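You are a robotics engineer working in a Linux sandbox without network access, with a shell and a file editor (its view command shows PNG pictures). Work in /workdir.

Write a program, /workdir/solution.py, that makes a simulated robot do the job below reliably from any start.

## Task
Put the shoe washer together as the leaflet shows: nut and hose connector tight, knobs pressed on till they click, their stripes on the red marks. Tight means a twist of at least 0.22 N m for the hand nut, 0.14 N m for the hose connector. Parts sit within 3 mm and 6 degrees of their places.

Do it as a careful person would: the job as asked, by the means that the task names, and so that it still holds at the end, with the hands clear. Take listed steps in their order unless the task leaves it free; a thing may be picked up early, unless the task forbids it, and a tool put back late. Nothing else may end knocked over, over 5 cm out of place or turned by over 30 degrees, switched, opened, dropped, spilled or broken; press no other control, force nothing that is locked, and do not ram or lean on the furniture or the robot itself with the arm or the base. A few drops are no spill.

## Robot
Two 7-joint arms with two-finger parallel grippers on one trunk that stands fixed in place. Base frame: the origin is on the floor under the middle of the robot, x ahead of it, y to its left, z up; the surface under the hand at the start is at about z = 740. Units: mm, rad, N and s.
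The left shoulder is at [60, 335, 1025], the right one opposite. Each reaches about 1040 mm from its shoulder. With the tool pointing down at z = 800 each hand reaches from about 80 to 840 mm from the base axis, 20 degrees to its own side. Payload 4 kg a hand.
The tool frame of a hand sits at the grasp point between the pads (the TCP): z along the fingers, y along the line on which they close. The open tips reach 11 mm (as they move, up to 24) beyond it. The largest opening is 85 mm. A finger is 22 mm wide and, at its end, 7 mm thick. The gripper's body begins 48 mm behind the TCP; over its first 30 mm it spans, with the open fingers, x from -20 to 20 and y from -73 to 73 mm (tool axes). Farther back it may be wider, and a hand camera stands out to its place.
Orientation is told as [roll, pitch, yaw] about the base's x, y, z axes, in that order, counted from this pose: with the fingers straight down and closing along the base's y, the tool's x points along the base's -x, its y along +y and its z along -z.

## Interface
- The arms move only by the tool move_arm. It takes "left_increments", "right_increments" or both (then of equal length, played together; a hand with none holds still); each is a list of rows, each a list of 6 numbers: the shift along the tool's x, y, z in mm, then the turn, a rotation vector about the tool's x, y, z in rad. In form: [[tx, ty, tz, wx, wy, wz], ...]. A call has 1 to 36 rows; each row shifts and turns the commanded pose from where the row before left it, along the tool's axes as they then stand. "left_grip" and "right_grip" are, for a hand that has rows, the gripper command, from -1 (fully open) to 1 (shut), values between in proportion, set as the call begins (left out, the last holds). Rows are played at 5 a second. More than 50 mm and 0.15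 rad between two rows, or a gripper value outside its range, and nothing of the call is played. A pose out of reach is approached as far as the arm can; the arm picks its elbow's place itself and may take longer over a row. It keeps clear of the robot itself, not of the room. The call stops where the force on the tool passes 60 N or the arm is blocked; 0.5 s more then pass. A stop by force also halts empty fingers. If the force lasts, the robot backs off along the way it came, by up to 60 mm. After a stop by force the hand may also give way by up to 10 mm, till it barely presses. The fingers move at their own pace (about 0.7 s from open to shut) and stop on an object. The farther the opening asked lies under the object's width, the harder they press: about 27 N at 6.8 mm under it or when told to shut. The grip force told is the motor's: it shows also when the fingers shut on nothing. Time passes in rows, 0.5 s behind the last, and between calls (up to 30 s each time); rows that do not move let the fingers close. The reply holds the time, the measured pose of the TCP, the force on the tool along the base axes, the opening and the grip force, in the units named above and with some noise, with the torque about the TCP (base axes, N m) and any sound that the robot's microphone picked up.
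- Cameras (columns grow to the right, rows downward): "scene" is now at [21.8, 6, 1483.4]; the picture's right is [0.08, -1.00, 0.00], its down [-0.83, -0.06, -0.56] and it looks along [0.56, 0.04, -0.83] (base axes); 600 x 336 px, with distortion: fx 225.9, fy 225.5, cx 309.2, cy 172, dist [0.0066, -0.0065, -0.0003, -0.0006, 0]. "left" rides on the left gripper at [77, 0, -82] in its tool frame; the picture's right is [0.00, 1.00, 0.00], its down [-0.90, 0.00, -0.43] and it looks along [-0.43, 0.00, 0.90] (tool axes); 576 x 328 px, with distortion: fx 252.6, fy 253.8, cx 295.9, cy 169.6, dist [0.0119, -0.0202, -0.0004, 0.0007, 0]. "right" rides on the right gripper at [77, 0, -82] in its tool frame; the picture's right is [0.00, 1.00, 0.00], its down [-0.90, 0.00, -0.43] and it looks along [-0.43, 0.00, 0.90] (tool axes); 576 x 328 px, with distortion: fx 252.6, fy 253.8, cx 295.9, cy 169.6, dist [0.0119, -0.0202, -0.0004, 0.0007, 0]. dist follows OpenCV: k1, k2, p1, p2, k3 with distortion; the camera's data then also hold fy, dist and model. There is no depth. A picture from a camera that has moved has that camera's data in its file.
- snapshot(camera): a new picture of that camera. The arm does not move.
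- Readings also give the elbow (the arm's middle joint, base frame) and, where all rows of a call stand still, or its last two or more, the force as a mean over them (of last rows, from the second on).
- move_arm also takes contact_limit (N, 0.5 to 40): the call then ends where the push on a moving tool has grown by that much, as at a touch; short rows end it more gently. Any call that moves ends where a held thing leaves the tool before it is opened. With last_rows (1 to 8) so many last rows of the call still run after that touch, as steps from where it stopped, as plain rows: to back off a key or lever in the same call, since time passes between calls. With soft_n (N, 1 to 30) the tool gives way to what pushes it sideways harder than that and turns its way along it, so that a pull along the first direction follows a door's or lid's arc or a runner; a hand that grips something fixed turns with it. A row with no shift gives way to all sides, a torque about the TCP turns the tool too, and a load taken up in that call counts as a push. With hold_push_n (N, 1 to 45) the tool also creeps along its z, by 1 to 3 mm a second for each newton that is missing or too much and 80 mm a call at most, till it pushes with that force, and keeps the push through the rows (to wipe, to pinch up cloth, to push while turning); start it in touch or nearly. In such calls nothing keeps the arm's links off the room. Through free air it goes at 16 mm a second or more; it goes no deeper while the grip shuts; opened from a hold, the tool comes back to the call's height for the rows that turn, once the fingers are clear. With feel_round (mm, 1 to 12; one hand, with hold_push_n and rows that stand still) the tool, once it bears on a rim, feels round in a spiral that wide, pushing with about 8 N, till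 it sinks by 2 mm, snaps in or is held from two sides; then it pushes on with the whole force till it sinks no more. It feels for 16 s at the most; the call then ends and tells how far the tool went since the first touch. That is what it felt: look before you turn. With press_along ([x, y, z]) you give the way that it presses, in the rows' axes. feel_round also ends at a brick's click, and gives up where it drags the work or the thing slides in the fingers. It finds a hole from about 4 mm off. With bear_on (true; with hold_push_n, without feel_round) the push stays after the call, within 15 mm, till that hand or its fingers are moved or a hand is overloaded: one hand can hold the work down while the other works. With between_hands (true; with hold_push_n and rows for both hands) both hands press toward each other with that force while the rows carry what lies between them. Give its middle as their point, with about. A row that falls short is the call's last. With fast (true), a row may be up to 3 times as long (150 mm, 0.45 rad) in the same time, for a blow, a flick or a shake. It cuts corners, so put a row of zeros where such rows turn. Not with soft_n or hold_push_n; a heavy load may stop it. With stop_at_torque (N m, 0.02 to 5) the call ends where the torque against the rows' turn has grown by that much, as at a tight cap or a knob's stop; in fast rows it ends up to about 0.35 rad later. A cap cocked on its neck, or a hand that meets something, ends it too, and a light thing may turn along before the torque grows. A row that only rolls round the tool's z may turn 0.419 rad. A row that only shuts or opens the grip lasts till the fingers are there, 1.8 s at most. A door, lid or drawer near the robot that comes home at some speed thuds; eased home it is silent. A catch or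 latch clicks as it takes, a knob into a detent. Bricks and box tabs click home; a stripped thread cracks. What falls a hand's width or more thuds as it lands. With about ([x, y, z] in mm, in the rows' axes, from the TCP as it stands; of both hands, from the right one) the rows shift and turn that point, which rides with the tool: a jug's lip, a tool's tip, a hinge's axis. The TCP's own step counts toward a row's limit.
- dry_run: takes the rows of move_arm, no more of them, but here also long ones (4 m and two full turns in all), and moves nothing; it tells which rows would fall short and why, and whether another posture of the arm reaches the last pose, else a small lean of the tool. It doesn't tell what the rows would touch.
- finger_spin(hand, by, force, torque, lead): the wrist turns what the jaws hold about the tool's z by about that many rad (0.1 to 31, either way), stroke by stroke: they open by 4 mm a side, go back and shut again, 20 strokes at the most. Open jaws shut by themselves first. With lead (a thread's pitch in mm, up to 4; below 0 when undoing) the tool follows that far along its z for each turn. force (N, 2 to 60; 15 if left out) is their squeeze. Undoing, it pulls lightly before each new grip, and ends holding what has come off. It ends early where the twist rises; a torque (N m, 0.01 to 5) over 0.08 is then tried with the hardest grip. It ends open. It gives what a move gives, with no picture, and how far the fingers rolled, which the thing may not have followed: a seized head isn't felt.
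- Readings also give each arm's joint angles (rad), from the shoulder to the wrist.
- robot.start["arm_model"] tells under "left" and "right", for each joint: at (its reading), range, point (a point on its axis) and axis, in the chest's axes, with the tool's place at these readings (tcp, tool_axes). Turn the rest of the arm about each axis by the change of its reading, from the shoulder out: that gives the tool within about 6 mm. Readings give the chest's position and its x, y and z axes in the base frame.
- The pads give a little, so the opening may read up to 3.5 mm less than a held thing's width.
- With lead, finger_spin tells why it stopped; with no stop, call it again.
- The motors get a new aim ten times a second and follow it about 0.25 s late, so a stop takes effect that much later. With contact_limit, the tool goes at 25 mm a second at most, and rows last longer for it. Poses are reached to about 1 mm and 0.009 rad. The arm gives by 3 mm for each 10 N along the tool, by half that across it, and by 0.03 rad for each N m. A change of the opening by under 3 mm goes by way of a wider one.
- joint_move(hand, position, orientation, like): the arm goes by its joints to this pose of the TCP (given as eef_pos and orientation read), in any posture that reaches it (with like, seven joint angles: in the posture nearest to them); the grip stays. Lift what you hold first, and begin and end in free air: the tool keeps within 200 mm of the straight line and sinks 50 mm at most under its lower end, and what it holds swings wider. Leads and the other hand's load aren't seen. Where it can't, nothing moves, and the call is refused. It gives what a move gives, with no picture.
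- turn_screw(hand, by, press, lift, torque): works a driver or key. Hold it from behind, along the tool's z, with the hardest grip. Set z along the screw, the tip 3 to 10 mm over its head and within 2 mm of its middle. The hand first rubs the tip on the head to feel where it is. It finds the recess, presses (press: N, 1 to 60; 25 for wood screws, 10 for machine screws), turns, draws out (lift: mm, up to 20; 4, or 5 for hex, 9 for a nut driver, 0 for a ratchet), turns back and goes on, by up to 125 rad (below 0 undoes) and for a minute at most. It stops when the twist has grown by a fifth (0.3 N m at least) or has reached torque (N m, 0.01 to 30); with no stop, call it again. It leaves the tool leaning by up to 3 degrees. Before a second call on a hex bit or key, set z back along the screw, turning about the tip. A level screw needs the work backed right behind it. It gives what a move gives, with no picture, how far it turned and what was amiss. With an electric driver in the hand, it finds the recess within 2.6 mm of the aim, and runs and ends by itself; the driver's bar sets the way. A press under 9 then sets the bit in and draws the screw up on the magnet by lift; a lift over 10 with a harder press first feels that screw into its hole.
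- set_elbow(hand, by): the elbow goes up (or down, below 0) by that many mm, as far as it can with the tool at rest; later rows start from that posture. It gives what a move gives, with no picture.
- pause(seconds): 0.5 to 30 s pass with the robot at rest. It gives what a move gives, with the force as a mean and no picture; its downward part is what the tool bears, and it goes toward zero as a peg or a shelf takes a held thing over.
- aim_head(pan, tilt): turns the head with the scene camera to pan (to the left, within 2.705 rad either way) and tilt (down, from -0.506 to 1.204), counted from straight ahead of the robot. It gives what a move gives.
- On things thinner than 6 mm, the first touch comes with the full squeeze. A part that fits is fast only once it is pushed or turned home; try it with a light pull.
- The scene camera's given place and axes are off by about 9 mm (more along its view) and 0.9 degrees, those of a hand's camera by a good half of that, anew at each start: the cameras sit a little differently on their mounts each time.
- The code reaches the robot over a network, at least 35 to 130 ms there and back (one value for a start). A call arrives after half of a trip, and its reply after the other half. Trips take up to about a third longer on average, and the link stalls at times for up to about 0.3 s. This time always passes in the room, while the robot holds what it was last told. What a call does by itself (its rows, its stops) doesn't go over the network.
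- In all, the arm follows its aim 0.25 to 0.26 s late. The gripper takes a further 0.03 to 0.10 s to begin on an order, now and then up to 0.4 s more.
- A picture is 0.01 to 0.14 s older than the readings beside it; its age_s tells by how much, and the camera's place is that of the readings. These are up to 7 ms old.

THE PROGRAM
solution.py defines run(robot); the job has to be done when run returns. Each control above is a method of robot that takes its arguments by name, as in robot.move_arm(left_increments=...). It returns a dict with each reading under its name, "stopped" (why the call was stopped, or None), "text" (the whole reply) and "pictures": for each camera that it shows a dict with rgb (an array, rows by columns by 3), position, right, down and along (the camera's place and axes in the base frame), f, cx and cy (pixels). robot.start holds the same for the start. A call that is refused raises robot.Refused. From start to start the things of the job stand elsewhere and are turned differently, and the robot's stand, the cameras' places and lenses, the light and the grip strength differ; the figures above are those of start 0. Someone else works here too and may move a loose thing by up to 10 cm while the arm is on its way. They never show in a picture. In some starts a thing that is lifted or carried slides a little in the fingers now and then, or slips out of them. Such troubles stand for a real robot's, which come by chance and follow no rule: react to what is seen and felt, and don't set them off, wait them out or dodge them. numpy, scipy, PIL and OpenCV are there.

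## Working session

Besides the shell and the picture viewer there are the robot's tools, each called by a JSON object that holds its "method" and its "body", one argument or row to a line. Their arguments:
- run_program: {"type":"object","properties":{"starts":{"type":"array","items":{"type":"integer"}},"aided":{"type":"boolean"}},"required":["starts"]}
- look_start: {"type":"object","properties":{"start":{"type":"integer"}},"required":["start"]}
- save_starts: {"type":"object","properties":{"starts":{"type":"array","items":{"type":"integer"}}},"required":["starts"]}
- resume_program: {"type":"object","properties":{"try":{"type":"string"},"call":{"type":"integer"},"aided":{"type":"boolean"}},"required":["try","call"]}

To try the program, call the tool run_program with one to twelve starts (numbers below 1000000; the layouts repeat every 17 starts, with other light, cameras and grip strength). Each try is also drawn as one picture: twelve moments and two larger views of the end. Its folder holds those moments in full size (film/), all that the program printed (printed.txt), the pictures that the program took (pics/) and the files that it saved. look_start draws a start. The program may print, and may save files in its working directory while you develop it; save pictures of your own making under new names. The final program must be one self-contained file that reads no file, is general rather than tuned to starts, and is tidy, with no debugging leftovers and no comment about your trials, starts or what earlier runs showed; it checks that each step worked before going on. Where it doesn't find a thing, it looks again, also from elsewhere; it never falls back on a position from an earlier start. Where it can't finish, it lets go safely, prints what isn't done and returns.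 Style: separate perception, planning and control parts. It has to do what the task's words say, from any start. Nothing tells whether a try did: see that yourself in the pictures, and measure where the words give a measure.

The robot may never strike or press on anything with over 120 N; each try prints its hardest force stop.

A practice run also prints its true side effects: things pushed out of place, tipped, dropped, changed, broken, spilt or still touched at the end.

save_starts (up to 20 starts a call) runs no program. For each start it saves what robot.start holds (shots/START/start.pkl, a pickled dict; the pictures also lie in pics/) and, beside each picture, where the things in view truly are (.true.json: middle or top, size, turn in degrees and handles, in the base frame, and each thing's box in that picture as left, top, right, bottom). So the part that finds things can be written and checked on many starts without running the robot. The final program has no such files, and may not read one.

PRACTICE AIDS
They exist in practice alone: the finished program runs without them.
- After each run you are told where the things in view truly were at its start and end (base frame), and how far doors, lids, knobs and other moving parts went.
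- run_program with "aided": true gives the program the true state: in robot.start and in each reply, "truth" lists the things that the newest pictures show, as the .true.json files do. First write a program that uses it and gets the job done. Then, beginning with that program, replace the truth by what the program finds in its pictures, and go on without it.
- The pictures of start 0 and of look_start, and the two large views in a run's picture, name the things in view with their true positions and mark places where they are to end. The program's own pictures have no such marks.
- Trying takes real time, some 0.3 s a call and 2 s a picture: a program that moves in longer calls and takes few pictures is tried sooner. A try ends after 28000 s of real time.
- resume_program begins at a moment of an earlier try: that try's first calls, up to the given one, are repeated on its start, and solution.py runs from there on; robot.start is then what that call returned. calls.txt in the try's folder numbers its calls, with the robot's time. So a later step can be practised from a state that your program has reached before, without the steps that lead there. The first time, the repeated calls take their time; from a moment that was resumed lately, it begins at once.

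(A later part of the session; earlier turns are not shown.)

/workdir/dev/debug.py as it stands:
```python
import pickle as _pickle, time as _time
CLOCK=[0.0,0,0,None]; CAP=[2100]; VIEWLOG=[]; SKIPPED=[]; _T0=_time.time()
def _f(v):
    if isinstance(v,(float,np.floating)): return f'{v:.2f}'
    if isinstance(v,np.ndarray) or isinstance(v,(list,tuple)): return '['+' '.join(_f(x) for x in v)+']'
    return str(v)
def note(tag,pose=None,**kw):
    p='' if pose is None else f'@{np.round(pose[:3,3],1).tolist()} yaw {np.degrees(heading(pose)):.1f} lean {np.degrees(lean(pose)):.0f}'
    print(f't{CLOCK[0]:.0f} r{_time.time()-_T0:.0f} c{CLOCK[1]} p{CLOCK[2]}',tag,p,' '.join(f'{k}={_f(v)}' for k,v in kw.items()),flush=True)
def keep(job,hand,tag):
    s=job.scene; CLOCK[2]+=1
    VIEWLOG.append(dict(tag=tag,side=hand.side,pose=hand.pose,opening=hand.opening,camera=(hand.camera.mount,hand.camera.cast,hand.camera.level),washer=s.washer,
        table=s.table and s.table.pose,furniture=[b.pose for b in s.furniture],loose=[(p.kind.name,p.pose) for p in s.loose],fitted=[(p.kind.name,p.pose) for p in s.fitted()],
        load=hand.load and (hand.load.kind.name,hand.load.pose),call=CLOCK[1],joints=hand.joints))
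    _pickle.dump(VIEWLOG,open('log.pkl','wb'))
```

```bash
cd /workdir; f(){ grep -v -E "washer  share|found |dry run|HEARD" runs/016_start$1/printed.txt | sed -E 's/ r[0-9]+ c[0-9]+//; s/doubt=\[[^]]*\]//; s/ q=\[[^]]*\]//' | cut -c1-165; }; echo 20; f 20 | grep -B5 -A3 "missed the spacer"; echo 21; f 21 | grep -B5 -A3 "missed the soap"; echo 25; f 25 | grep -B4 -A3 "wasn't where"; echo 31; f 31 | grep -B4 -A3 "wasn't where"; for s in 20 21 22 23 24 25 27 29 31; do echo $s $(grep -c UNWIND runs/016_start$s/printed.txt) $(grep -c "no way" runs/016_start$s/printed.txt) $(grep -c STOP runs/016_start$s/printed.txt) $(grep "seated knob" runs/016_start$s/printed.txt | sed -E 's/.* ([-0-9.]+)\]$/\1/' | tr '\n' ' ') $(grep HEARD runs/016_start$s/printed.txt | sed -E 's/.*what=//' | sort | uniq -c | tr '\n' ' ' | cut -c1-120); done
```

```text
20
t252 p29 plan spacer @[578.6, 219.6, 766.3] yaw 72.9 lean 180 side=left cost=1.08 slant=0.00 opening=56.70 seat=[0.00 0.00 124.00] way=slide
t252 p30 confirm spacer @[578.4, 219.7, 740.0] yaw 3.7 lean 0 share=0.99 overlap=0.81 views=1.00 moved=[-0.21 0.06 0.00 -0.00 0.00 5.77]
t262 p30 grip  blocked=False opening=0.00 width=34.70 F=[-0.02 -0.05 0.11] M=[0.03 -0.03 0.03] off=[-0.43 -0.11 -0.96 0.28 0.11 0.20]
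t275 p32 reassess spacer @[594.0, 196.8, 740.0] yaw 73.8 lean 0 share=0.13 overlap=0.00 moved=[27.71 1.22]
t275 p32 SEARCH  missing=[spacer] place=[578.39 219.70 747.75]
Trying again: the fingers missed the spacer.
t298 p35 plan spacer @[501.5, 259.9, 766.3] yaw 72.3 lean 180 side=left cost=1.08 slant=0.00 opening=56.70 seat=[0.00 0.00 124.00] way=slide
t298 p36 confirm spacer @[501.4, 259.9, 740.0] yaw -108.9 lean 0 share=0.89 overlap=0.83 views=1.00 moved=[0.09 -0.13 -0.00 0.00 -0.00 -1.17]
t310 p36 grip  blocked=False opening=34.50 width=34.70 F=[0.00 0.18 0.13] M=[0.02 -0.03 0.01] off=[-0.23 0.41 -1.16 0.00 0.00 0.33]
21
t1587 p99 seated knob  share=0.76 overlap=0.94 views=1.00 error=[-0.05 -0.19 -0.65 -0.37]
t1599 p99 plan soap cup @[758.1, -177.0, 782.2] yaw 48.4 lean 166 side=right cost=0.72 slant=14.00 opening=58.00 seat=[190.00 -33.00 235.00] way=set
t1599 p100 confirm soap cup @[761.6, -173.8, 740.0] yaw -131.7 lean 0 share=0.99 overlap=0.89 views=1.00 moved=[-0.56 0.52 0.00 -0.00 0.00 -0.04]
t1608 p100 grip  blocked=False opening=0.00 width=36 F=[0.19 -0.12 -0.01] M=[-0.02 0.00 0.02] off=[0.44 -1.10 -0.64 0.22 0.09 -0.43]
t1618 p102 reassess soap cup @[763.2, -219.9, 740.0] yaw -4.9 lean 0 share=0.31 overlap=0.67 moved=[46.15 2.21]
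Trying again: the fingers missed the soap cup.
t1622 p102 plan soap cup @[760.6, -230.0, 782.2] yaw 45.7 lean 166 side=right cost=0.72 slant=14.00 opening=58.00 seat=[190.00 -33.00 235.00] way=set
t1622 p103 confirm soap cup @[763.4, -227.2, 740.0] yaw 45.6 lean 0 share=0.97 overlap=0.89 views=1.00 moved=[-0.19 -0.04 -0.00 -0.00 0.00 -0.04]
t1633 p103 grip  blocked=False opening=36.00 width=36 F=[0.00 0.16 0.22] M=[0.00 -0.03 0.00] off=[0.33 0.77 0.46 0.12 0.09 0.21]
25
t1149 p71 lower  to=-10 at=1.44 touched=True F=[0.40 0.10 0.10] M=[0.00 -0.01 -0.03] off=[-0.67 0.17 1.44 0.00 0.20 -0.01]
t1163 p71 plan wall brush @[538.2, 665.2, 919.2] yaw -0.0 lean 153 side=left cost=1.14 slant=27.00 opening=45.00 seat=[129.05 0.00 84.00] way=rail
t1163 p72 confirm wall brush @[538.8, 667.0, 740.0] yaw -95.1 lean 0 share=0.42 overlap=0.57 views=1.00 moved=[-1.80 1.30 -0.00 -0.00 -0.00 -5.03]
t1174 p74 reassess wall brush @[539.0, 657.6, 740.0] yaw -89.6 lean 0 share=0.69 overlap=0.89 moved=[7.74 0.01]
Trying again: the wall brush wasn't where it had been.
t1177 p74 plan wall brush @[539.7, 657.6, 919.1] yaw 0.4 lean 153 side=left cost=1.14 slant=27.00 opening=45.00 seat=[129.05 0.00 84.00] way=rail
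t1177 p75 confirm wall brush @[538.9, 657.7, 740.0] yaw -89.3 lean 0 share=0.61 overlap=0.84 views=1.00 moved=[-0.15 -0.06 -0.00 0.00 -0.00 0.29]
t1185 p75 grip  blocked=False opening=22.80 width=23.00 F=[0.03 -0.16 0.19] M=[0.02 0.01 -0.02] off=[0.07 -0.14 0.31 0.09 -0.07 -0.29]
31
t765 p55 seated wall brush  share=0.78 overlap=0.84 views=0.87 error=[-0.25 0.57 1.06 -0.39]
t780 p55 plan wall brush @[393.4, 546.5, 917.1] yaw 141.9 lean 180 side=left cost=0.41 slant=0.00 opening=38.00 seat=[-91.25 91.25 84.00] way=rail
t780 p56 confirm wall brush @[388.1, 540.8, 740.0] yaw -38.6 lean 0 share=0.46 overlap=0.89 views=1.00 moved=[-0.68 0.43 0.00 -0.00 0.00 -0.50]
t790 p58 reassess wall brush @[388.8, 540.6, 740.0] yaw -37.5 lean 0 share=0.77 overlap=0.82 moved=[0.67 0.01]
Trying again: the wall brush wasn't where it had been.
t796 p58 plan wall brush @[393.8, 547.0, 917.1] yaw 142.5 lean 180 side=left cost=0.41 slant=0.00 opening=38.00 seat=[-91.25 91.25 84.00] way=rail
t796 p59 confirm wall brush @[388.6, 540.6, 740.0] yaw -37.7 lean 0 share=0.64 overlap=0.89 views=1.00 moved=[-0.24 -0.09 -0.00 0.00 0.00 -0.20]
t803 p59 grip  blocked=False opening=16.30 width=16.00 F=[0.11 -0.16 -0.10] M=[-0.01 0.00 0.02] off=[0.25 -0.25 0.08 -0.17 0.28 0.42]
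20 0 0 1 4.05 0.61 1.32 -0.42 -0.22 2 snap 1 thud
21 2 0 0 -10.91 -0.96 -0.37 -2.60 -0.03 2 snap
22 2 0 0 -0.80 -0.86 -0.90 -0.09 2 snap
23 3 2 2 -1.43 -1.02 -3.94 -0.48 2 snap 1 thud
24 3 0 0 1.39 -4.50 -0.24 1.34 -0.36 2 snap
25 2 0 0 2.56 0.97 0.99 0.33 1.58 2 snap
27 5 6 0 2.18 0.19 5.06 0.00 2 snap
29 10 27 0 0.23 0.31 -1.49 0.68 2 snap
31 4 6 0 -0.75 -0.46 -0.09 0.52 2 snap
```

View /workdir/runs/016_start27/film.png

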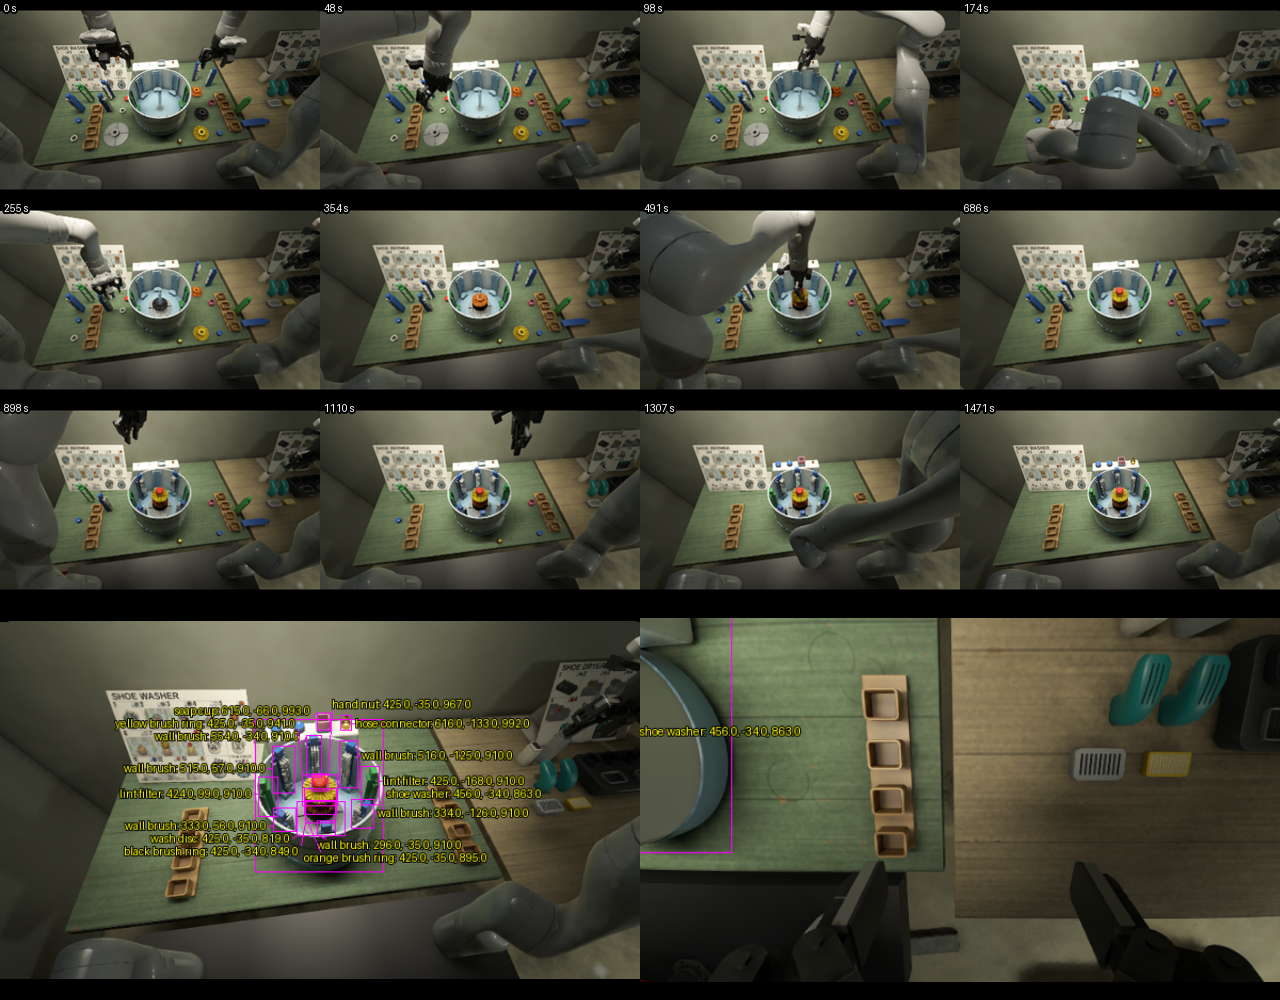

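```bash
cd /workdir && wc -l src/*.py dev/debug.py && cat src/00_head.py src/10_geometry.py src/20_shapes.py
```

```text
    19 src/00_head.py
   259 src/10_geometry.py
   225 src/20_shapes.py
   256 src/30_vision.py
   437 src/40_finding.py
   128 src/45_scene.py
   212 src/50_paths.py
   247 src/60_grasps.py
   122 src/70_hand.py
   262 src/75_fitting.py
   422 src/80_job.py
    15 dev/debug.py
  2604 total
"""Puts the shoe washer together as its leaflet shows.

The file has five parts: geometry, the shapes of the things, perception, planning and control.
Lengths are in mm, angles in rad, and a pose is a 4 x 4 matrix in the base frame.
"""
import itertools
from contextlib import contextmanager, suppress
from dataclasses import dataclass, field
from functools import cached_property, lru_cache, partial

import cv2
import numpy as np
from scipy import ndimage
from scipy.optimize import linear_sum_assignment
from scipy.spatial.transform import Rotation

SIDES = ("left", "right")
UP = np.array([0.0, 0.0, 1.0])
deg = np.radians
# ======================================================================================
# Geometry
# ======================================================================================

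def frame(position=(0, 0, 0), rotation=None):
    pose = np.eye(4)
    pose[:3, 3] = position
    if rotation is not None:
        pose[:3, :3] = rotation
    return pose


def shift(x=0.0, y=0.0, z=0.0):
    return frame((x, y, z))


def turn(x=0.0, y=0.0, z=0.0):
    """The pose that turns by the rotation vector (x, y, z)."""
    return frame(rotation=cv2.Rodrigues(np.array([x, y, z], float))[0])


def nudge(step):
    """The pose of a shift and a rotation vector, given as six numbers."""
    return shift(*step[:3]) @ turn(*step[3:6])


def inverse(pose):
    return frame(-pose[:3, :3].T @ pose[:3, 3], pose[:3, :3].T)


def apply(pose, points):
    return np.asarray(points, float) @ pose[:3, :3].T + pose[:3, 3]


def step_between(start, end):
    """Shift and rotation vector from one pose to another, in the axes of the first."""
    delta = inverse(start) @ end
    return np.r_[delta[:3, 3], Rotation.from_matrix(delta[:3, :3]).as_rotvec()]


def gap(first, second):
    """Distance and angle between two poses."""
    step = step_between(first, second)
    return norm(step[:3]), norm(step[3:])


def blend(start, end, share):
    return start @ nudge(step_between(start, end) * share)


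def raised(pose, height):
    return shift(z=height) @ pose


def turned(poses, angle):
    """Poses turned about the upright, each where it is."""
    result = turn(z=angle) @ poses
    result[..., :3, 3] = poses[..., :3, 3]
    return result


def norm(vectors):
    return np.sqrt(dot(vectors, vectors))


def unit(vectors):
    return vectors / np.maximum(norm(vectors), 1e-9)[..., None]


def dot(first, second):
    return np.einsum("...i,...i->...", first, second)


def wrap(angle, period=2 * np.pi):
    return (angle + period / 2) % period - period / 2


def heading(pose):
    return np.arctan2(pose[1, 0], pose[0, 0])


def lean(pose):
    """Angle between a pose's z axis and straight up."""
    return np.arccos(np.clip(pose[2, 2], -1, 1))


def swing(source, target):
    """The least rotation, as a pose, that takes one direction to another."""
    axis = np.cross(source, target)
    return turn(*unit(axis) * np.arctan2(norm(axis), dot(source, target)))


def ramp(values, low, high):
    """0 at `low`, 1 at `high`, and a straight line between."""
    return np.clip((values - low) / (high - low), 0, 1)


def rounded_outline(half_x, half_y, corner):
    count = int(np.ceil(2.2 * np.sqrt(corner))) + 1
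    points = []
    for quarter, signs in enumerate(((1, 1), (-1, 1), (-1, -1), (1, -1))):
        angles = (quarter + np.linspace(0, 1, count)) * np.pi / 2
        middle = np.multiply(signs, (half_x - corner, half_y - corner))
        points += list(middle + corner * np.c_[np.cos(angles), np.sin(angles)])
    points = np.array(points)
    return points[norm(points - np.roll(points, 1, 0)) > 1e-6]


class Prism:
    """A convex outline, drawn out along z from `low` to `high`."""

    def __init__(self, outline, low, high):
        self.outline, self.low, self.high = outline, low, high
        self.sides = np.roll(outline, -1, 0) - outline
        self.outward = unit(np.c_[self.sides[:, 1], -self.sides[:, 0], np.zeros(len(outline))])
        self.normals = np.vstack([self.outward, UP, -UP])
        self.offsets = np.r_[dot(self.outward[:, :2], outline), high, -low]
        self.corners = np.vstack([np.c_[outline, np.full(len(outline), z)] for z in (low, high)])

    def crossing(self, origin, rays):
        """Where rays enter and leave, and the faces they do it through."""
        slope = rays @ self.normals.T
        reach = (self.offsets - self.normals @ origin) / np.where(abs(slope) < 1e-9, 1e-9, slope)
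        entering = np.where(slope <= -1e-9, reach, -np.inf)
        leaving = np.where(slope > -1e-9, reach, np.inf)
        return entering.max(1), leaving.min(1), entering.argmax(1), leaving.argmin(1)

    def rim(self, height, spacing):
        """Points round the outline at a height, and the outline's direction at each."""
        ends = np.cumsum(norm(self.sides))
        count = max(8, int(ends[-1] / spacing))
        along = (np.arange(count) + 0.5) * ends[-1] / count
        side = np.searchsorted(ends, along)
        direction = unit(self.sides[side])
        points = self.outline[side] + self.sides[side] - direction * (ends[side] - along)[:, None]
        return np.c_[points, np.full(count, height)], np.c_[direction, np.zeros(count)]

    def uprights(self, eye, spacing):
        """Points on the upright edges that show from `eye`: sharp corners and the contour."""
        facing = self.offsets[:-2] < self.outward @ eye
        sharp = dot(self.outward, np.roll(self.outward, 1, 0)) < 0.75
        shown = (facing != np.roll(facing, 1)) | (sharp & facing)
        count = max(1, int((self.high - self.low) / spacing))
        heights = self.low + (np.arange(count) + 0.5) * (self.high - self.low) / count
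        points = np.c_[np.repeat(self.outline[shown], count, 0), np.tile(heights, shown.sum())]
        return points, np.tile(UP, (len(points), 1))


class Solid:
    """An upright block with rounded corners, or a regular prism, maybe with a hole from above.

    `hole` is (half x, half y, corner radius, depth).  `edges` names the edges that are crisp
    enough to measure by: t(op), b(ottom), u(pright) and h(ole).
    """

    def __init__(self, colour, half, z, at=(0, 0), corner=0.0, hole=None, spin=0.0, sides=None,
                 edges="tbuh"):
        self.colour, self.half, self.z, self.corner, self.edges = colour, half, z, corner, edges
        self.place = turn(z=spin) @ shift(*at)
        self.hole = hole
        if sides:
            angles = np.arange(sides) * 2 * np.pi / sides
            outline = half[0] * np.c_[np.cos(angles), np.sin(angles)]
        else:
            outline = rounded_outline(*half, corner)
        self.outer = Prism(self._placed(outline), *z)
        self.inner = hole and Prism(self._placed(rounded_outline(*hole[:3])), z[1] - hole[3], z[1] + 1)
        self.middle = apply(self.place, (0, 0, np.mean(z)))
        self.radius = norm(self.outer.corners - self.middle).max()

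    def _placed(self, outline):
        return outline @ self.place[:2, :2].T + self.place[:2, 3]

    def hit(self, origin, rays):
        """Distance along each ray to this solid (inf for a miss) and the normal there."""
        enter, leave, face, _ = self.outer.crossing(origin, rays)
        normals = self.outer.normals[face]
        if self.inner:
            hole_enter, hole_leave, _, hole_face = self.inner.crossing(origin, rays)
            through = (hole_enter <= enter) & (enter < hole_leave)
            enter = np.where(through, hole_leave, enter)
            normals = np.where(through[:, None], -self.inner.normals[hole_face], normals)
        return np.where((enter < leave - 1e-6) & (enter > 0), enter, np.inf), normals

    def distance(self, points):
        """Signed distance of points from this solid."""
        local = abs((points[..., :2] - self.place[:2, 3]) @ self.place[:2, :2])

        def across(half_x, half_y, corner):
            x, y = local[..., 0] - half_x + corner, local[..., 1] - half_y + corner
            return np.hypot(np.maximum(x, 0), np.maximum(y, 0)) + np.minimum(np.maximum(x, y), 0) - corner

        flat = across(*self.half, self.corner)
        if self.hole:
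            floor = self.z[1] - self.hole[3]
            flat = np.maximum(flat, np.minimum(-across(*self.hole[:3]), points[..., 2] - floor))
        tall = abs(points[..., 2] - np.mean(self.z)) - np.ptp(self.z) / 2
        return np.hypot(np.maximum(flat, 0), np.maximum(tall, 0)) + np.minimum(np.maximum(flat, tall), 0)

    def edge_points(self, eye, spacing):
        found = [(np.zeros((0, 3)), np.zeros((0, 3)))]
        if "t" in self.edges:
            found.append(self.outer.rim(self.z[1], spacing))
        if "b" in self.edges:
            found.append(self.outer.rim(self.z[0], spacing))
        if "u" in self.edges:
            found.append(self.outer.uprights(eye, spacing))
        if "h" in self.edges and self.inner:
            found.append(self.inner.rim(self.z[1], spacing))
        return np.vstack([points for points, _ in found]), np.vstack([along for _, along in found])


def cylinder(colour, radius, z, **more):
    return Solid(colour, (radius, radius), z, corner=radius, **more)


def block(colour, x, y, z, **more):
    return Solid(colour, (np.ptp(x) / 2, np.ptp(y) / 2), z, at=(np.mean(x), np.mean(y)), **more)


@lru_cache
def corners_of(solids):
    return np.vstack([solid.outer.corners for solid in solids])


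@dataclass(eq=False)
class Body:
    """Solids that stand somewhere together."""
    solids: tuple
    pose: np.ndarray

    def cast(self, origin, rays):
        """Distance to the first solid that each ray meets, its index (-1: none) and its normal."""
        origin, rays = apply(inverse(self.pose), origin), rays @ self.pose[:3, :3]
        depth, index, normals = np.full(len(rays), np.inf), np.full(len(rays), -1), np.zeros_like(rays)
        for number, solid in enumerate(self.solids):
            offset = solid.middle - origin
            near = np.flatnonzero(offset @ offset - (rays @ offset) ** 2 < solid.radius ** 2)
            if len(near):
                reach, normal = solid.hit(origin, rays[near])
                first = reach < depth[near]
                depth[near[first]], index[near[first]], normals[near[first]] = reach[first], number, normal[first]
        return depth, index, normals @ self.pose[:3, :3].T

    def distance(self, points):
        local = apply(inverse(self.pose), points)
        return np.min([solid.distance(local) for solid in self.solids], axis=0)

    def corners(self):
        return apply(self.pose, corners_of(self.solids))

    @property
    def bounds(self):
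        corners = self.corners()
        return corners.min(0), corners.max(0)


def first_hit(bodies, origin, rays):
    return np.min([np.full(len(rays), np.inf)] + [body.cast(origin, rays)[0] for body in bodies], axis=0)
# ======================================================================================
# The shapes of the things
# ======================================================================================

# The washer's frame lies on the table under the spindle, with x toward the console.
TUB_INSIDE, TUB_OUTSIDE, TUB_FLOOR, TUB_TOP = 151.7, 156.0, 60.0, 234.0
SPINDLE_SEAT, SPINDLE_TOP, STUD_TOP = 64.0, 209.0, 231.0
RAIL_FOOT, RAIL_LIPS, RAIL_TOP = 84.0, 214.7, 220.5
SLOT_FRONT, SLOT_BACK, SLOT_HALF = 140.0, 146.1, 20.6
CONSOLE_TOP, CONSOLE_SEAT, FITTINGS_TOP = 234.0, 235.0, 246.0
SHAFTS, HOLDER, INLET = ((190.0, 100.0), (190.0, 36.0)), (190.0, -33.0), (190.0, -100.0)
RAILS = tuple((number * np.pi / 4, "green" if number % 4 == 2 else "pale") for number in range(8))


def rail_solids(angle, colour):
    def piece(x, y, top):
        return block(colour, x, y, (TUB_FLOOR, top), spin=angle, edges="t")

    return [piece((SLOT_BACK, TUB_INSIDE), (-24, 24), RAIL_TOP),
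            piece((SLOT_FRONT, SLOT_BACK), (SLOT_HALF, 24), RAIL_TOP),
            piece((SLOT_FRONT, SLOT_BACK), (-24, -SLOT_HALF), RAIL_TOP),
            piece((137, SLOT_FRONT), (13.6, 24), RAIL_LIPS),
            piece((137, SLOT_FRONT), (-24, -13.6), RAIL_LIPS),
            piece((120.2, SLOT_BACK), (-23.8, 23.8), RAIL_FOOT)]


WASHER_CORE = (
    cylinder("casing", TUB_OUTSIDE, (0, TUB_TOP), edges="h", hole=(TUB_INSIDE,) * 3 + (TUB_TOP - TUB_FLOOR + 1,)),
    cylinder("casing", 159, (0, 40), edges=""),
    cylinder("pale", TUB_INSIDE, (TUB_FLOOR - 1, TUB_FLOOR), edges=""),
    block("casing", (158, 222), (-130, 130), (0, CONSOLE_TOP - 3), corner=6, edges=""),
    block("white", (158, 222), (-130, 130), (CONSOLE_TOP - 3, CONSOLE_TOP), corner=6, edges=""),
    cylinder("steel", 22, (TUB_FLOOR, SPINDLE_SEAT), edges="t"),
    Solid("steel", (7.5, 7.5), (SPINDLE_SEAT, SPINDLE_TOP), corner=2.5, edges=""),
    cylinder("steel", 4, (SPINDLE_TOP, STUD_TOP), edges=""),
    *(cylinder("steel", 3, (CONSOLE_TOP, FITTINGS_TOP - 2), at=at, edges="") for at in SHAFTS),
    Solid("pale", (21.5, 21.5), (CONSOLE_TOP, FITTINGS_TOP - 0.3), at=HOLDER, corner=8, hole=(19.3, 19.3, 5, 13),
          edges="th"),
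    cylinder("brass", 5.1, (CONSOLE_TOP, FITTINGS_TOP - 0.8), at=INLET, edges="tu"))
WASHER = (
    *WASHER_CORE,
    *(block("red", (x + 17.5, x + 25), (y - 1.2, y + 1.2), (CONSOLE_TOP, CONSOLE_TOP + 0.2), edges="t")
      for x, y in SHAFTS),
    *(solid for rail in RAILS for solid in rail_solids(*rail)))
WASHER_HULL = (
    *WASHER_CORE,
    *(block(colour, (front, TUB_INSIDE), (-24, 24), (TUB_FLOOR, top), spin=angle)
      for angle, colour in RAILS for front, top in ((137, RAIL_TOP), (120, RAIL_FOOT))))

# The furniture.  The table's frame lies on its top, the leaflet's under the lower edge of its sheet.
TABLE_HEIGHT = 740.0
TABLE = (block("table", (-350, 350), (-600, 600), (-30, 0), edges="t"),)
WALL = (block("wall", (345, 445), (-1500, 1500), (0, 1500)),)
RACK = (block("wood", (-151, 151), (-35, 35), (0, 8), edges="t"),
        block("wood", (-146, 146), (-29, 29), (8, 39), edges=""))
SHEET = (block("print", (0, 300), (-210, 210), (-3, 0), edges="t"),)
SHEET_ON_STAND = shift(z=4.7) @ turn(y=-deg(60))
STAND = (block("print", (0, 197), (-210, 210), (0, 5)), block("print", (100, 190), (-170, 170), (5, 165)))


@dataclass(frozen=True, eq=False)
class Kind:
    """A sort of part, in a frame at the middle of its underside as it is fitted."""
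    name: str
    solids: tuple
    patch: float            # radius of the patch of its first solid's colour that it is sought by
    widths: tuple           # where it is gripped: a diameter, or the widths of a block along y and x
    tip_floor: float        # the finger tips stay above this height
    symmetry: int           # how often it is the same in a full turn; 0 for a round part
    facets: int             # the headings, in a full turn, in which the pads lie flat on it
    grip_at: tuple = (0.0, 0.0)

    @property
    def colour(self):
        return self.solids[0].colour

    @property
    def height(self):
        return max(solid.z[1] for solid in self.solids)

    @property
    def is_long(self):
        return self.height > 100

    @cached_property
    def spheres(self):
        """Middles and radii of balls that stand for the part while it is carried."""
        if self.is_long:
            back = max(solid.outer.outline[:, 1].max() for solid in self.solids)
            return np.array([(x, y, z, 7) for z in np.linspace(7, 140, 8)
                             for x, y in ((-14, back - 6), (14, back - 6), (0, 9 - back))])
        widest = max(self.solids, key=lambda solid: solid.half[0])
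        return np.c_[widest.outer.rim(7, 12)[0] * ((1 - 6 / widest.half[0],) * 2 + (1,)),
                     np.full(len(widest.outer.rim(7, 12)[0]), 7)]


def hub(colour, radius):
    return cylinder(colour, radius, (0, 30), hole=(8.5, 8.5, 0, 30), edges="th")


def ring(colour):
    return Kind(f"{colour} brush ring", (hub(colour, 20.1), cylinder(colour, 43, (2, 15), edges="")),
                43, (40,), 18, 4, 12)


DISC = Kind("wash disc", (hub("grey", 22.1), cylinder("grey", 72, (0, 3.2), edges="t"),
                          *(block("grey", (22, 69), (-1.6, 1.6), (3.2, 10.5), spin=number * np.pi / 2, edges="t")
                            for number in range(4))), 72, (44,), 13.5, 4, 12)
RINGS = {colour: ring(colour) for colour in ("black", "orange", "yellow")}
SPACER = Kind("spacer", (cylinder("white", 17, (0, 15.5), hole=(11, 11, 11, 16)),), 17, (34.7,), 3, 0, 24)
NUT = Kind("hand nut", (Solid("red", (21, 21), (0, 18), sides=8), Solid("red", (15, 15), (18, 23), sides=8, edges="")),
           21, (42,), 3.5, 8, 8)
BRUSH = Kind("wall brush", (block("blue", (-11, 11), (0.6, 15.7), (145, 170), corner=1.5),
                            block("blue", (-20, 20), (12, 16), (0, 145)),
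                            block("blue", (-11, 11), (4, 12), (0, 145)),
                            block("blue", (-11, 11), (-6, 4), (0, 3), edges=""),
                            block("bristle", (-10, 10), (-16, 4), (9, 142), edges="")),
             11, (16, 23), 152.5, 1, 4, (0, 8.1))
FILTER = Kind("lint filter", (block("green", (-11, 11), (-4.4, 10.8), (145, 170), corner=1.5),
                              block("green", (-20, 20), (7, 11), (0, 145)),
                              block("green", (-11, 11), (-10.5, 7), (0, 145)),
                              block("mesh", (-9, 9), (-11, -10.5), (6, 139), edges="")),
              11, (16, 23), 152.5, 1, 4, (0, 3.2))
KNOB = Kind("knob", (cylinder("blue", 15.3, (0, 16.6)), block("white", (4.5, 14.5), (-1.25, 1.25), (16.6, 17.6), edges="t")),
            15, (32,), 3, 1, 8)
CUP = Kind("soap cup", (Solid("pink", (18, 18), (0, 35.5), corner=5, hole=(15, 15, 3, 33)),), 19, (36, 36), 17, 4, 4)
CONNECTOR = Kind("hose connector", (cylinder("brass", 14, (0, 13)), cylinder("brass", 7, (13, 33.4), edges="tu"),
                                    cylinder("bore", 4.3, (33.4, 33.5), edges="t")), 14, (28.5,), 2.5, 0, 24)


class Part(Body):
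    def __init__(self, kind, pose):
        super().__init__(kind.solids, pose)
        self.kind, self.views = kind, []    # the close views that its pose comes from

    @property
    def middle(self):
        return apply(self.pose, (0, 0, self.kind.height / 2))


SPINS = 24      # headings that are tried for a round part


@dataclass(frozen=True, eq=False)
class Seat:
    """Where a part belongs on the washer, and how it gets there."""
    kind: Kind
    pose: np.ndarray
    way: str        # slide, screw, rail, click, set, or rest for a place on the table
    mouth: float    # height at which the part's underside first meets the washer
    twist: float = 0.0      # of a thread: the twist to tighten it with, in N m
    lead: float = 0.0       # of a thread: its pitch
    travel: float = 0.0     # of a thread: how far above the seat it takes hold

    @property
    def entry(self):
        """How far above its seat the part is when it first meets the washer."""
        return self.mouth - self.pose[2, 3]

    @property
    def goals(self):
        """The part's poses at the seat, in all the headings that will do."""
        count = {"screw": SPINS, "rest": 1}.get(self.way, self.kind.symmetry or SPINS)
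        return np.array([turned(self.pose, 2 * np.pi * number / count) for number in range(count)])


def rail_seats(kind, colour):
    plate = kind.solids[1].middle[1]
    across = shift((SLOT_FRONT + SLOT_BACK) / 2 - plate, 0, RAIL_FOOT) @ turn(z=-np.pi / 2)
    return [Seat(kind, turn(z=angle) @ across, "rail", TUB_TOP) for angle, rail in RAILS if rail == colour]


def leaflet_steps():
    """The leaflet's steps in their order; the seats of one step may be filled in any order."""
    steps, height = [], SPINDLE_SEAT
    for kind in (DISC, RINGS["black"], SPACER, RINGS["orange"], SPACER, RINGS["yellow"]):
        steps.append([Seat(kind, shift(z=height), "slide", STUD_TOP)])
        height += np.ceil(kind.height)
    return [*steps,
            [Seat(NUT, shift(z=height), "screw", STUD_TOP, twist=0.32, lead=1.25, travel=7.5)],
            rail_seats(BRUSH, "pale"),
            rail_seats(FILTER, "green"),
            [Seat(KNOB, shift(*at, CONSOLE_SEAT), "click", FITTINGS_TOP) for at in SHAFTS],
            [Seat(CUP, shift(*HOLDER, CONSOLE_SEAT), "set", FITTINGS_TOP)],
            [Seat(CONNECTOR, shift(*INLET, CONSOLE_SEAT), "screw", FITTINGS_TOP, twist=0.22, lead=1.5, travel=5.0)]]


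# The hand, in the tool's frame.
FULL_OPENING, PAD_HALF = 85.0, 11.0


def finger_base(opening):
    """y and z of the joint that carries a finger; the fingers reach farther as they close."""
    y = opening / 2 + 7.5
    return y, np.sqrt(57.15 ** 2 - (y - 12.7) ** 2) - 80


def finger_tip(opening):
    return finger_base(opening)[1] + 47.5


@lru_cache
def hand_spheres(opening):
    """Middles and radii of balls that fill the hand and the wrist."""
    (y, z), tip, half = finger_base(opening), finger_tip(opening), opening / 2
    finger = [(x, half + 3.5, tip - 3.5, 3.5) for x in (-7.5, 0, 7.5)]
    finger += [(x, half + 6.5, tip - back, 6.5) for x in (-4.5, 4.5) for back in (11, 21, 31, 41)]
    finger += [(x, *np.add((y, z), share * np.subtract((12.7, -80), (y, z))), 8) for x in (-12, 12) for share in (0, 0.3)]
    finger += [(0, *np.add((y + 10, z - 2), share * np.subtract((57, -76), (y + 10, z - 2))), 14)
               for share in (0, 0.33, 0.67, 1)]
    body = [(x, y, -56, 9) for x in (-12, 12) for y in (-34, -17, 0, 17, 34)] + [(0, y, -82, 24) for y in (-28, 0, 28)]
    body += [(0, 0, -back, 42) for back in (120, 150, 180)] + [(0, 0, -back, 52) for back in (220, 265, 310)]
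    body += [(-43, 0, -92, 17), (-43, 0, -110, 17), (80, 0, -98, 24), (55, 0, -113, 15)]
    body += [(58, y, -153, 28) for y in (-25, 0, 25)]
    return np.vstack([finger, np.multiply(finger, (1, -1, 1, 1)), body])


@lru_cache
def finger_solids(opening):
    """Blocks that cover the fingers as the hand's own camera sees them."""
    (y, z), tip, half = finger_base(opening), finger_tip(opening), opening / 2
    pieces = ((12, (half - 0.5, half + 14), (z, tip + 1)), (15, (half + 2, y + 26), (z - 20, z + 12)),
              (21, (y / 2 - 2, 75), (-82, z + 2)))
    return tuple(block("finger", (-depth, depth), np.multiply(sign, across), along)
                 for sign in (-1, 1) for depth, across, along in pieces)
```

```bash
cd /workdir && cat src/30_vision.py
```

```text
# ======================================================================================
# Perception: pictures, colours and model fitting
# ======================================================================================

CAMERA_ON_TOOL = frame((77, 0, -82), turn(y=-deg(25.5))[:3, :3] @ np.array([[0, -1, 0], [1, 0, 0], [0, 0, 1]]))
TABLE_TINT = np.array([-0.15, -0.24])
# Hue range (degrees) and the saturations from which a colour begins to count and counts in full,
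# in the plane of log(red / green) and log(blue / green).
HUES = {"blue": (92, 176, 0.13, 0.23), "green": (192, 252, 0.42, 0.6), "red": (-24, 2, 0.5, 0.8),
        "pink": (-14, 32, 0.15, 0.3), "orange": (-68, -38, 0.45, 0.7), "yellow": (-92, -74, 0.4, 0.65),
        "brass": (-92, -66, 0.4, 0.65), "wood": (-70, -44, 0.15, 0.3), "pale": (125, 175, 0.06, 0.14),
        "deep blue": (105, 139, 0.24, 0.4)}
# Colours without a hue: the brightness, counted from the table's, at which they begin to count and count in full.
SHADES = {"black": (0.2, -0.3), "bristle": (-1.1, -0.7), "grey": (-0.3, 0.2), "white": (0.0, 0.4), "print": (0.0, 0.4)}
TELLING = (*HUES, *SHADES, "table")


@dataclass
class Camera:
    """What has been learnt about a camera: how it really sits, its colour cast and its exposure."""
    mount: np.ndarray = field(default_factory=lambda: np.eye(4))
    cast: np.ndarray = field(default_factory=lambda: np.zeros(2))
    level: float = 4.5      # log brightness of the table

    def balance(self, views):
        """Takes cast and exposure from the table, whose green is the commonest tint of its sort."""
        steep = [view.rays(view.grid)[:, 2].reshape(view.grid.shape[:2]) < -0.75 for view in views]
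        tints = np.vstack([view.tint[1::3, 1::3][chosen] for view, chosen in zip(views, steep)])
        lights = np.concatenate([view.light[1::3, 1::3][chosen] for view, chosen in zip(views, steep)])
        tint = TABLE_TINT
        for width in (0.1, 0.08, 0.06, 0.05, 0.05):
            weights = np.exp(-(norm(tints - tint) / width) ** 2) * (lights > 3.5) + 1e-12
            tint = weights @ tints / weights.sum()
        self.cast, self.level = tint - TABLE_TINT, weights @ lights / weights.sum()
        for view in views:
            view.rated.clear()


class View:
    """One picture, with the means to go between its pixels and the room."""

    def __init__(self, picture, camera, tool, screens=()):
        self.rgb, self.camera, self.screens = np.asarray(picture["rgb"], np.float32), camera, list(screens)
        axes = np.array([picture[name] for name in ("right", "down", "along")], float).T
        # The camera's place is taken from the tool's reading, since the moves are made by that.
        self.told = frame((tool @ CAMERA_ON_TOOL)[:3, 3], Rotation.from_matrix(axes).as_matrix())
        self.focus = np.array([picture["f"], picture.get("fy", picture["f"])])
        self.centre = np.array([picture["cx"], picture["cy"]])
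        self.lens = np.array(picture.get("dist", np.zeros(5)), float)
        self.size = np.array(self.rgb.shape[1::-1])
        self.grid = np.stack(np.meshgrid(*(np.arange(1, size, 3) for size in self.size)), -1)
        self.rated = {}

    @property
    def pose(self):
        return self.told @ self.camera.mount

    @property
    def eye(self):
        return self.pose[:3, 3]

    def pixels(self, local):
        """Pixels of points given in the camera's frame; points behind it land far outside."""
        depth = np.maximum(local[..., 2], 1e-3)
        x, y = np.clip(local[..., 0] / depth, -9, 9), np.clip(local[..., 1] / depth, -9, 9)
        k1, k2, p1, p2, k3, fx, fy, cx, cy = np.r_[self.lens, self.focus, self.centre].tolist()
        square = np.minimum(x * x + y * y, 2.5)
        radial = 1 + square * (k1 + square * (k2 + square * k3)) + 2 * (p1 * y + p2 * x)
        return np.stack([(x * radial + p2 * square) * fx + cx, (y * radial + p1 * square) * fy + cy], -1)

    def project(self, points):
        return self.pixels(apply(inverse(self.pose), points))

    def rays(self, pixels):
        matrix = np.array([[self.focus[0], 0, self.centre[0]], [0, self.focus[1], self.centre[1]], [0, 0, 1]])
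        flat = cv2.undistortPoints(np.array(pixels, float).reshape(-1, 1, 2), matrix, self.lens)[:, 0]
        return unit(np.c_[flat, np.ones(len(flat))]) @ self.pose[:3, :3].T

    def holds(self, pixels, border=1.0):
        return np.all((pixels >= border) & (pixels <= self.size - 1 - border), axis=-1)

    def sees(self, points, others=()):
        """Which points lie in the picture with nothing known in front of them."""
        offsets = points - self.eye
        free = first_hit([*self.screens, *others], self.eye, unit(offsets)) > norm(offsets) - 2
        return free & self.holds(self.project(points))

    @cached_property
    def logs(self):
        return np.log(cv2.GaussianBlur(self.rgb, (0, 0), 0.6) + 6)

    @cached_property
    def tint(self):
        return self.logs[..., ::2] - self.logs[..., 1:2]

    @cached_property
    def light(self):
        return self.logs.mean(2)

    def evidence(self, colour):
        """How much each pixel looks like a colour, from 0 to 1; None for a colour that doesn't tell."""
        if colour not in self.rated:
            found = self._rate(colour)
            self.rated[colour] = None if found is None else found.astype(np.float32)
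        return self.rated[colour]

    def _rate(self, colour):
        tint, light = self.tint - self.camera.cast, self.light - self.camera.level
        if colour in HUES:
            low, high, faint, full = HUES[colour]
            off = abs(wrap(np.degrees(np.arctan2(tint[..., 1], tint[..., 0])) - (low + high) / 2, 360))
            return ramp(off - (high - low) / 2, 7, 0) * ramp(norm(tint), faint, full)
        if colour in SHADES:
            return ramp(norm(tint - (0, -0.02)), 0.19, 0.11) * ramp(light, *SHADES[colour])
        return ramp(norm(tint - TABLE_TINT), 0.14, 0.08) if colour == "table" else None


def sample(image, pixels):
    """Bicubic values of an image at a table of pixels."""
    table = np.ascontiguousarray(pixels, np.float32)
    return cv2.remap(image, table[..., 0], table[..., 1], cv2.INTER_CUBIC, borderMode=cv2.BORDER_REPLICATE)


class Edges:
    """The edges of a body that a view should show, and where the picture really has them."""

    def __init__(self, view, body, others=(), spacing=3.0):
        self.view = view
        eye = apply(inverse(body.pose), view.eye)
        found = [solid.edge_points(eye, spacing * norm(solid.middle - eye) / view.focus[0]) for solid in body.solids]
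        local, along = (np.vstack(part) for part in zip(*found))
        points, along = apply(body.pose, local), along @ body.pose[:3, :3].T
        pixels = view.project(points)
        tangent = view.project(points + along) - pixels
        distance = norm(points - view.eye)
        keep = view.holds(pixels, 3) & (norm(tangent) * distance > 0.1 * view.focus[0])
        self.local, self.pixels, self.tangent = local[keep], pixels[keep], unit(tangent[keep])
        self.normal = self.tangent[:, ::-1] * (1, -1)
        self.count = 0
        if keep.any():
            self._keep_real(body, [*view.screens, *others], distance[keep])

    def _keep_real(self, body, others, distance):
        """Keeps the edges in sight at which the colour or the slope of the surface changes."""
        flanks = np.vstack([self.pixels + offset * self.normal for offset in (-0.4, 0.4)])
        rays = self.view.rays(flanks)
        depth, index, normals = (part.reshape(2, len(distance), *part.shape[1:])
                                 for part in body.cast(self.view.eye, rays))
        wider = self.view.rays(np.vstack([self.pixels + offset * self.normal for offset in (-2, 2)]))
        screened = first_hit(others, self.view.eye, wider).reshape(2, -1).min(0) < distance + 2
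        colours = np.array([solid.colour for solid in body.solids] + [""])[index]
        differs = (colours[0] != colours[1]) | (dot(normals[0], normals[1]) < 0.75)
        keep = differs & ~screened & (depth.min(0) > distance - 3) & (depth.min(0) < distance + 12)
        self.local, self.pixels = self.local[keep], self.pixels[keep]
        self.tangent, self.normal = self.tangent[keep], self.normal[keep]
        self.colours, self.rise = colours[:, keep], (normals[1, keep, 2] - normals[0, keep, 2])
        self.count = int(keep.sum())

    def _slopes(self, image, steps, chosen=slice(None)):
        """Change of an image across each edge, at the given distances from it."""
        across = self.pixels[chosen, None] + self.normal[chosen, None] * steps[:, None]
        half, side = self.normal[chosen, None] * 0.7, self.tangent[chosen, None] * 0.8
        return sum(sample(image, across + half + offset) - sample(image, across - half + offset)
                   for offset in (-side, side)) / 2

    def _expected_change(self, steps):
        """How well the picture changes as the colours on both sides, or light from above, demand."""
        response = np.zeros((self.count, len(steps)))
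        telling = np.zeros(self.count, bool)
        differs = self.colours[0] != self.colours[1]
        for colour in np.unique(self.colours):
            sign = (self.colours[1] == colour) * 1.0 - (self.colours[0] == colour)
            chosen = differs & (sign != 0)
            if chosen.any() and self.view.evidence(colour) is not None:
                image = self.view.evidence(colour)
                image = (image + self.view.evidence("deep blue")) / 2 if colour == "blue" else image
                response[chosen] += sign[chosen, None] * self._slopes(image, steps, chosen)
                telling |= chosen
        shaded = ~telling & (abs(self.rise) > 0.6) & np.all(self.colours != "", axis=0)
        if shaded.any():
            response[shaded] = 1.5 * np.sign(self.rise[shaded, None]) * self._slopes(self.view.light, steps, shaded)
        return response

    def measure(self, reach):
        """Finds each edge within `reach` pixels: by colour if that is far, else by contrast."""
        steps = np.arange(-reach, reach + 0.01, 0.25 if reach <= 2 else 0.5)
        if reach <= 2:
            response = norm(self._slopes(self.view.rgb, steps)) / 60
        else:
            response = self._expected_change(steps)
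        before, middle, after = response[:, :-2], response[:, 1:-1], response[:, 2:]
        peaks = np.where((middle > before) & (middle >= after), np.minimum(middle, 0.8), 0)
        best = np.argmax(peaks * np.exp(-(steps[1:-1] / reach) ** 2), axis=1)
        rows = np.arange(self.count)
        before, middle, after = before[rows, best], middle[rows, best], after[rows, best]
        between = np.clip((after - before) / np.maximum(2 * (2 * middle - before - after), 1e-6), -0.5, 0.5)
        self.found = self.pixels + self.normal * (steps[best + 1] + between * (steps[1] - steps[0]))[:, None]
        self.weight = ramp(peaks[rows, best], 0.06, 0.4)

    def misses(self, camera_from_body):
        return dot(self.view.pixels(apply(camera_from_body, self.local)) - self.found, self.normal)


def solve(misses, weights, spreads, drift, scale):
    """Robust least squares over small steps, each of which has a prior spread about `-drift`."""
    spreads, step = np.asarray(spreads, float), np.zeros(len(spreads))
    current = misses(step)
    jacobian = np.array([(misses(probe) - current) * 100 for probe in np.diag(spreads) / 100]).T
    for _ in range(5):
        weight = weights / (1 + ((current + jacobian @ step) / scale) ** 2) / max(scale, 0.7) ** 2
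        normal = jacobian.T @ (weight[:, None] * jacobian) + np.eye(len(spreads))
        step = -np.linalg.solve(normal, jacobian.T @ (weight * current) + drift / spreads)
    return step * spreads, np.sqrt(np.diag(np.linalg.inv(normal))) * spreads


@dataclass
class Fit:
    pose: np.ndarray
    share: float        # of the expected edges, the share that lies where the pose puts it
    doubt: np.ndarray   # standard deviation of the pose's six numbers


def fit_edges(views, body, spreads, reaches=(6, 3, 2, 1.5), others=(), pivot=None, cameras=(), spacing=3.0):
    """Moves a body till its edges lie on those in the views.

    `spreads` tell how far it may shift and turn in the axes of `pivot` (by default the room's axes
    at the body).  The mounts of `cameras` are corrected along with it.
    """
    if pivot is None:
        pivot = frame(body.pose[:3, 3])
    spreads = np.r_[spreads, np.tile([6, 6, 6, 0.015, 0.015, 0.015], len(cameras))]
    pose, drift, doubt, share = body.pose, np.zeros(len(spreads)), spreads, 0.0

    def moved(step):
        return pivot @ nudge(step) @ inverse(pivot) @ pose

    def misses(step):
        mounts = {id(camera): nudge(step[6 * number:]) for number, camera in enumerate(cameras, 1)}
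        at = moved(step)
        return np.concatenate([group.misses(inverse(group.view.pose @ mounts.get(id(group.view.camera), np.eye(4))) @ at)
                               for group in groups])

    for reach in reaches:
        groups = [Edges(view, Body(body.solids, pose), others, spacing) for view in views]
        groups = [group for group in groups if group.count]
        if not groups:
            return Fit(pose, 0.0, spreads[:6])
        for group in groups:
            group.measure(reach)
        weights = np.concatenate([group.weight for group in groups])
        step, doubt = solve(misses, weights, spreads, drift, max(0.4, reach / 4))
        share = float(np.mean((abs(misses(step)) < max(0.9, reach / 3)) & (weights > 0.15)))
        pose, drift = moved(step), drift + step
        for number, camera in enumerate(cameras, 1):
            camera.mount = camera.mount @ nudge(step[6 * number:])
    return Fit(pose, share, doubt[:6])
```

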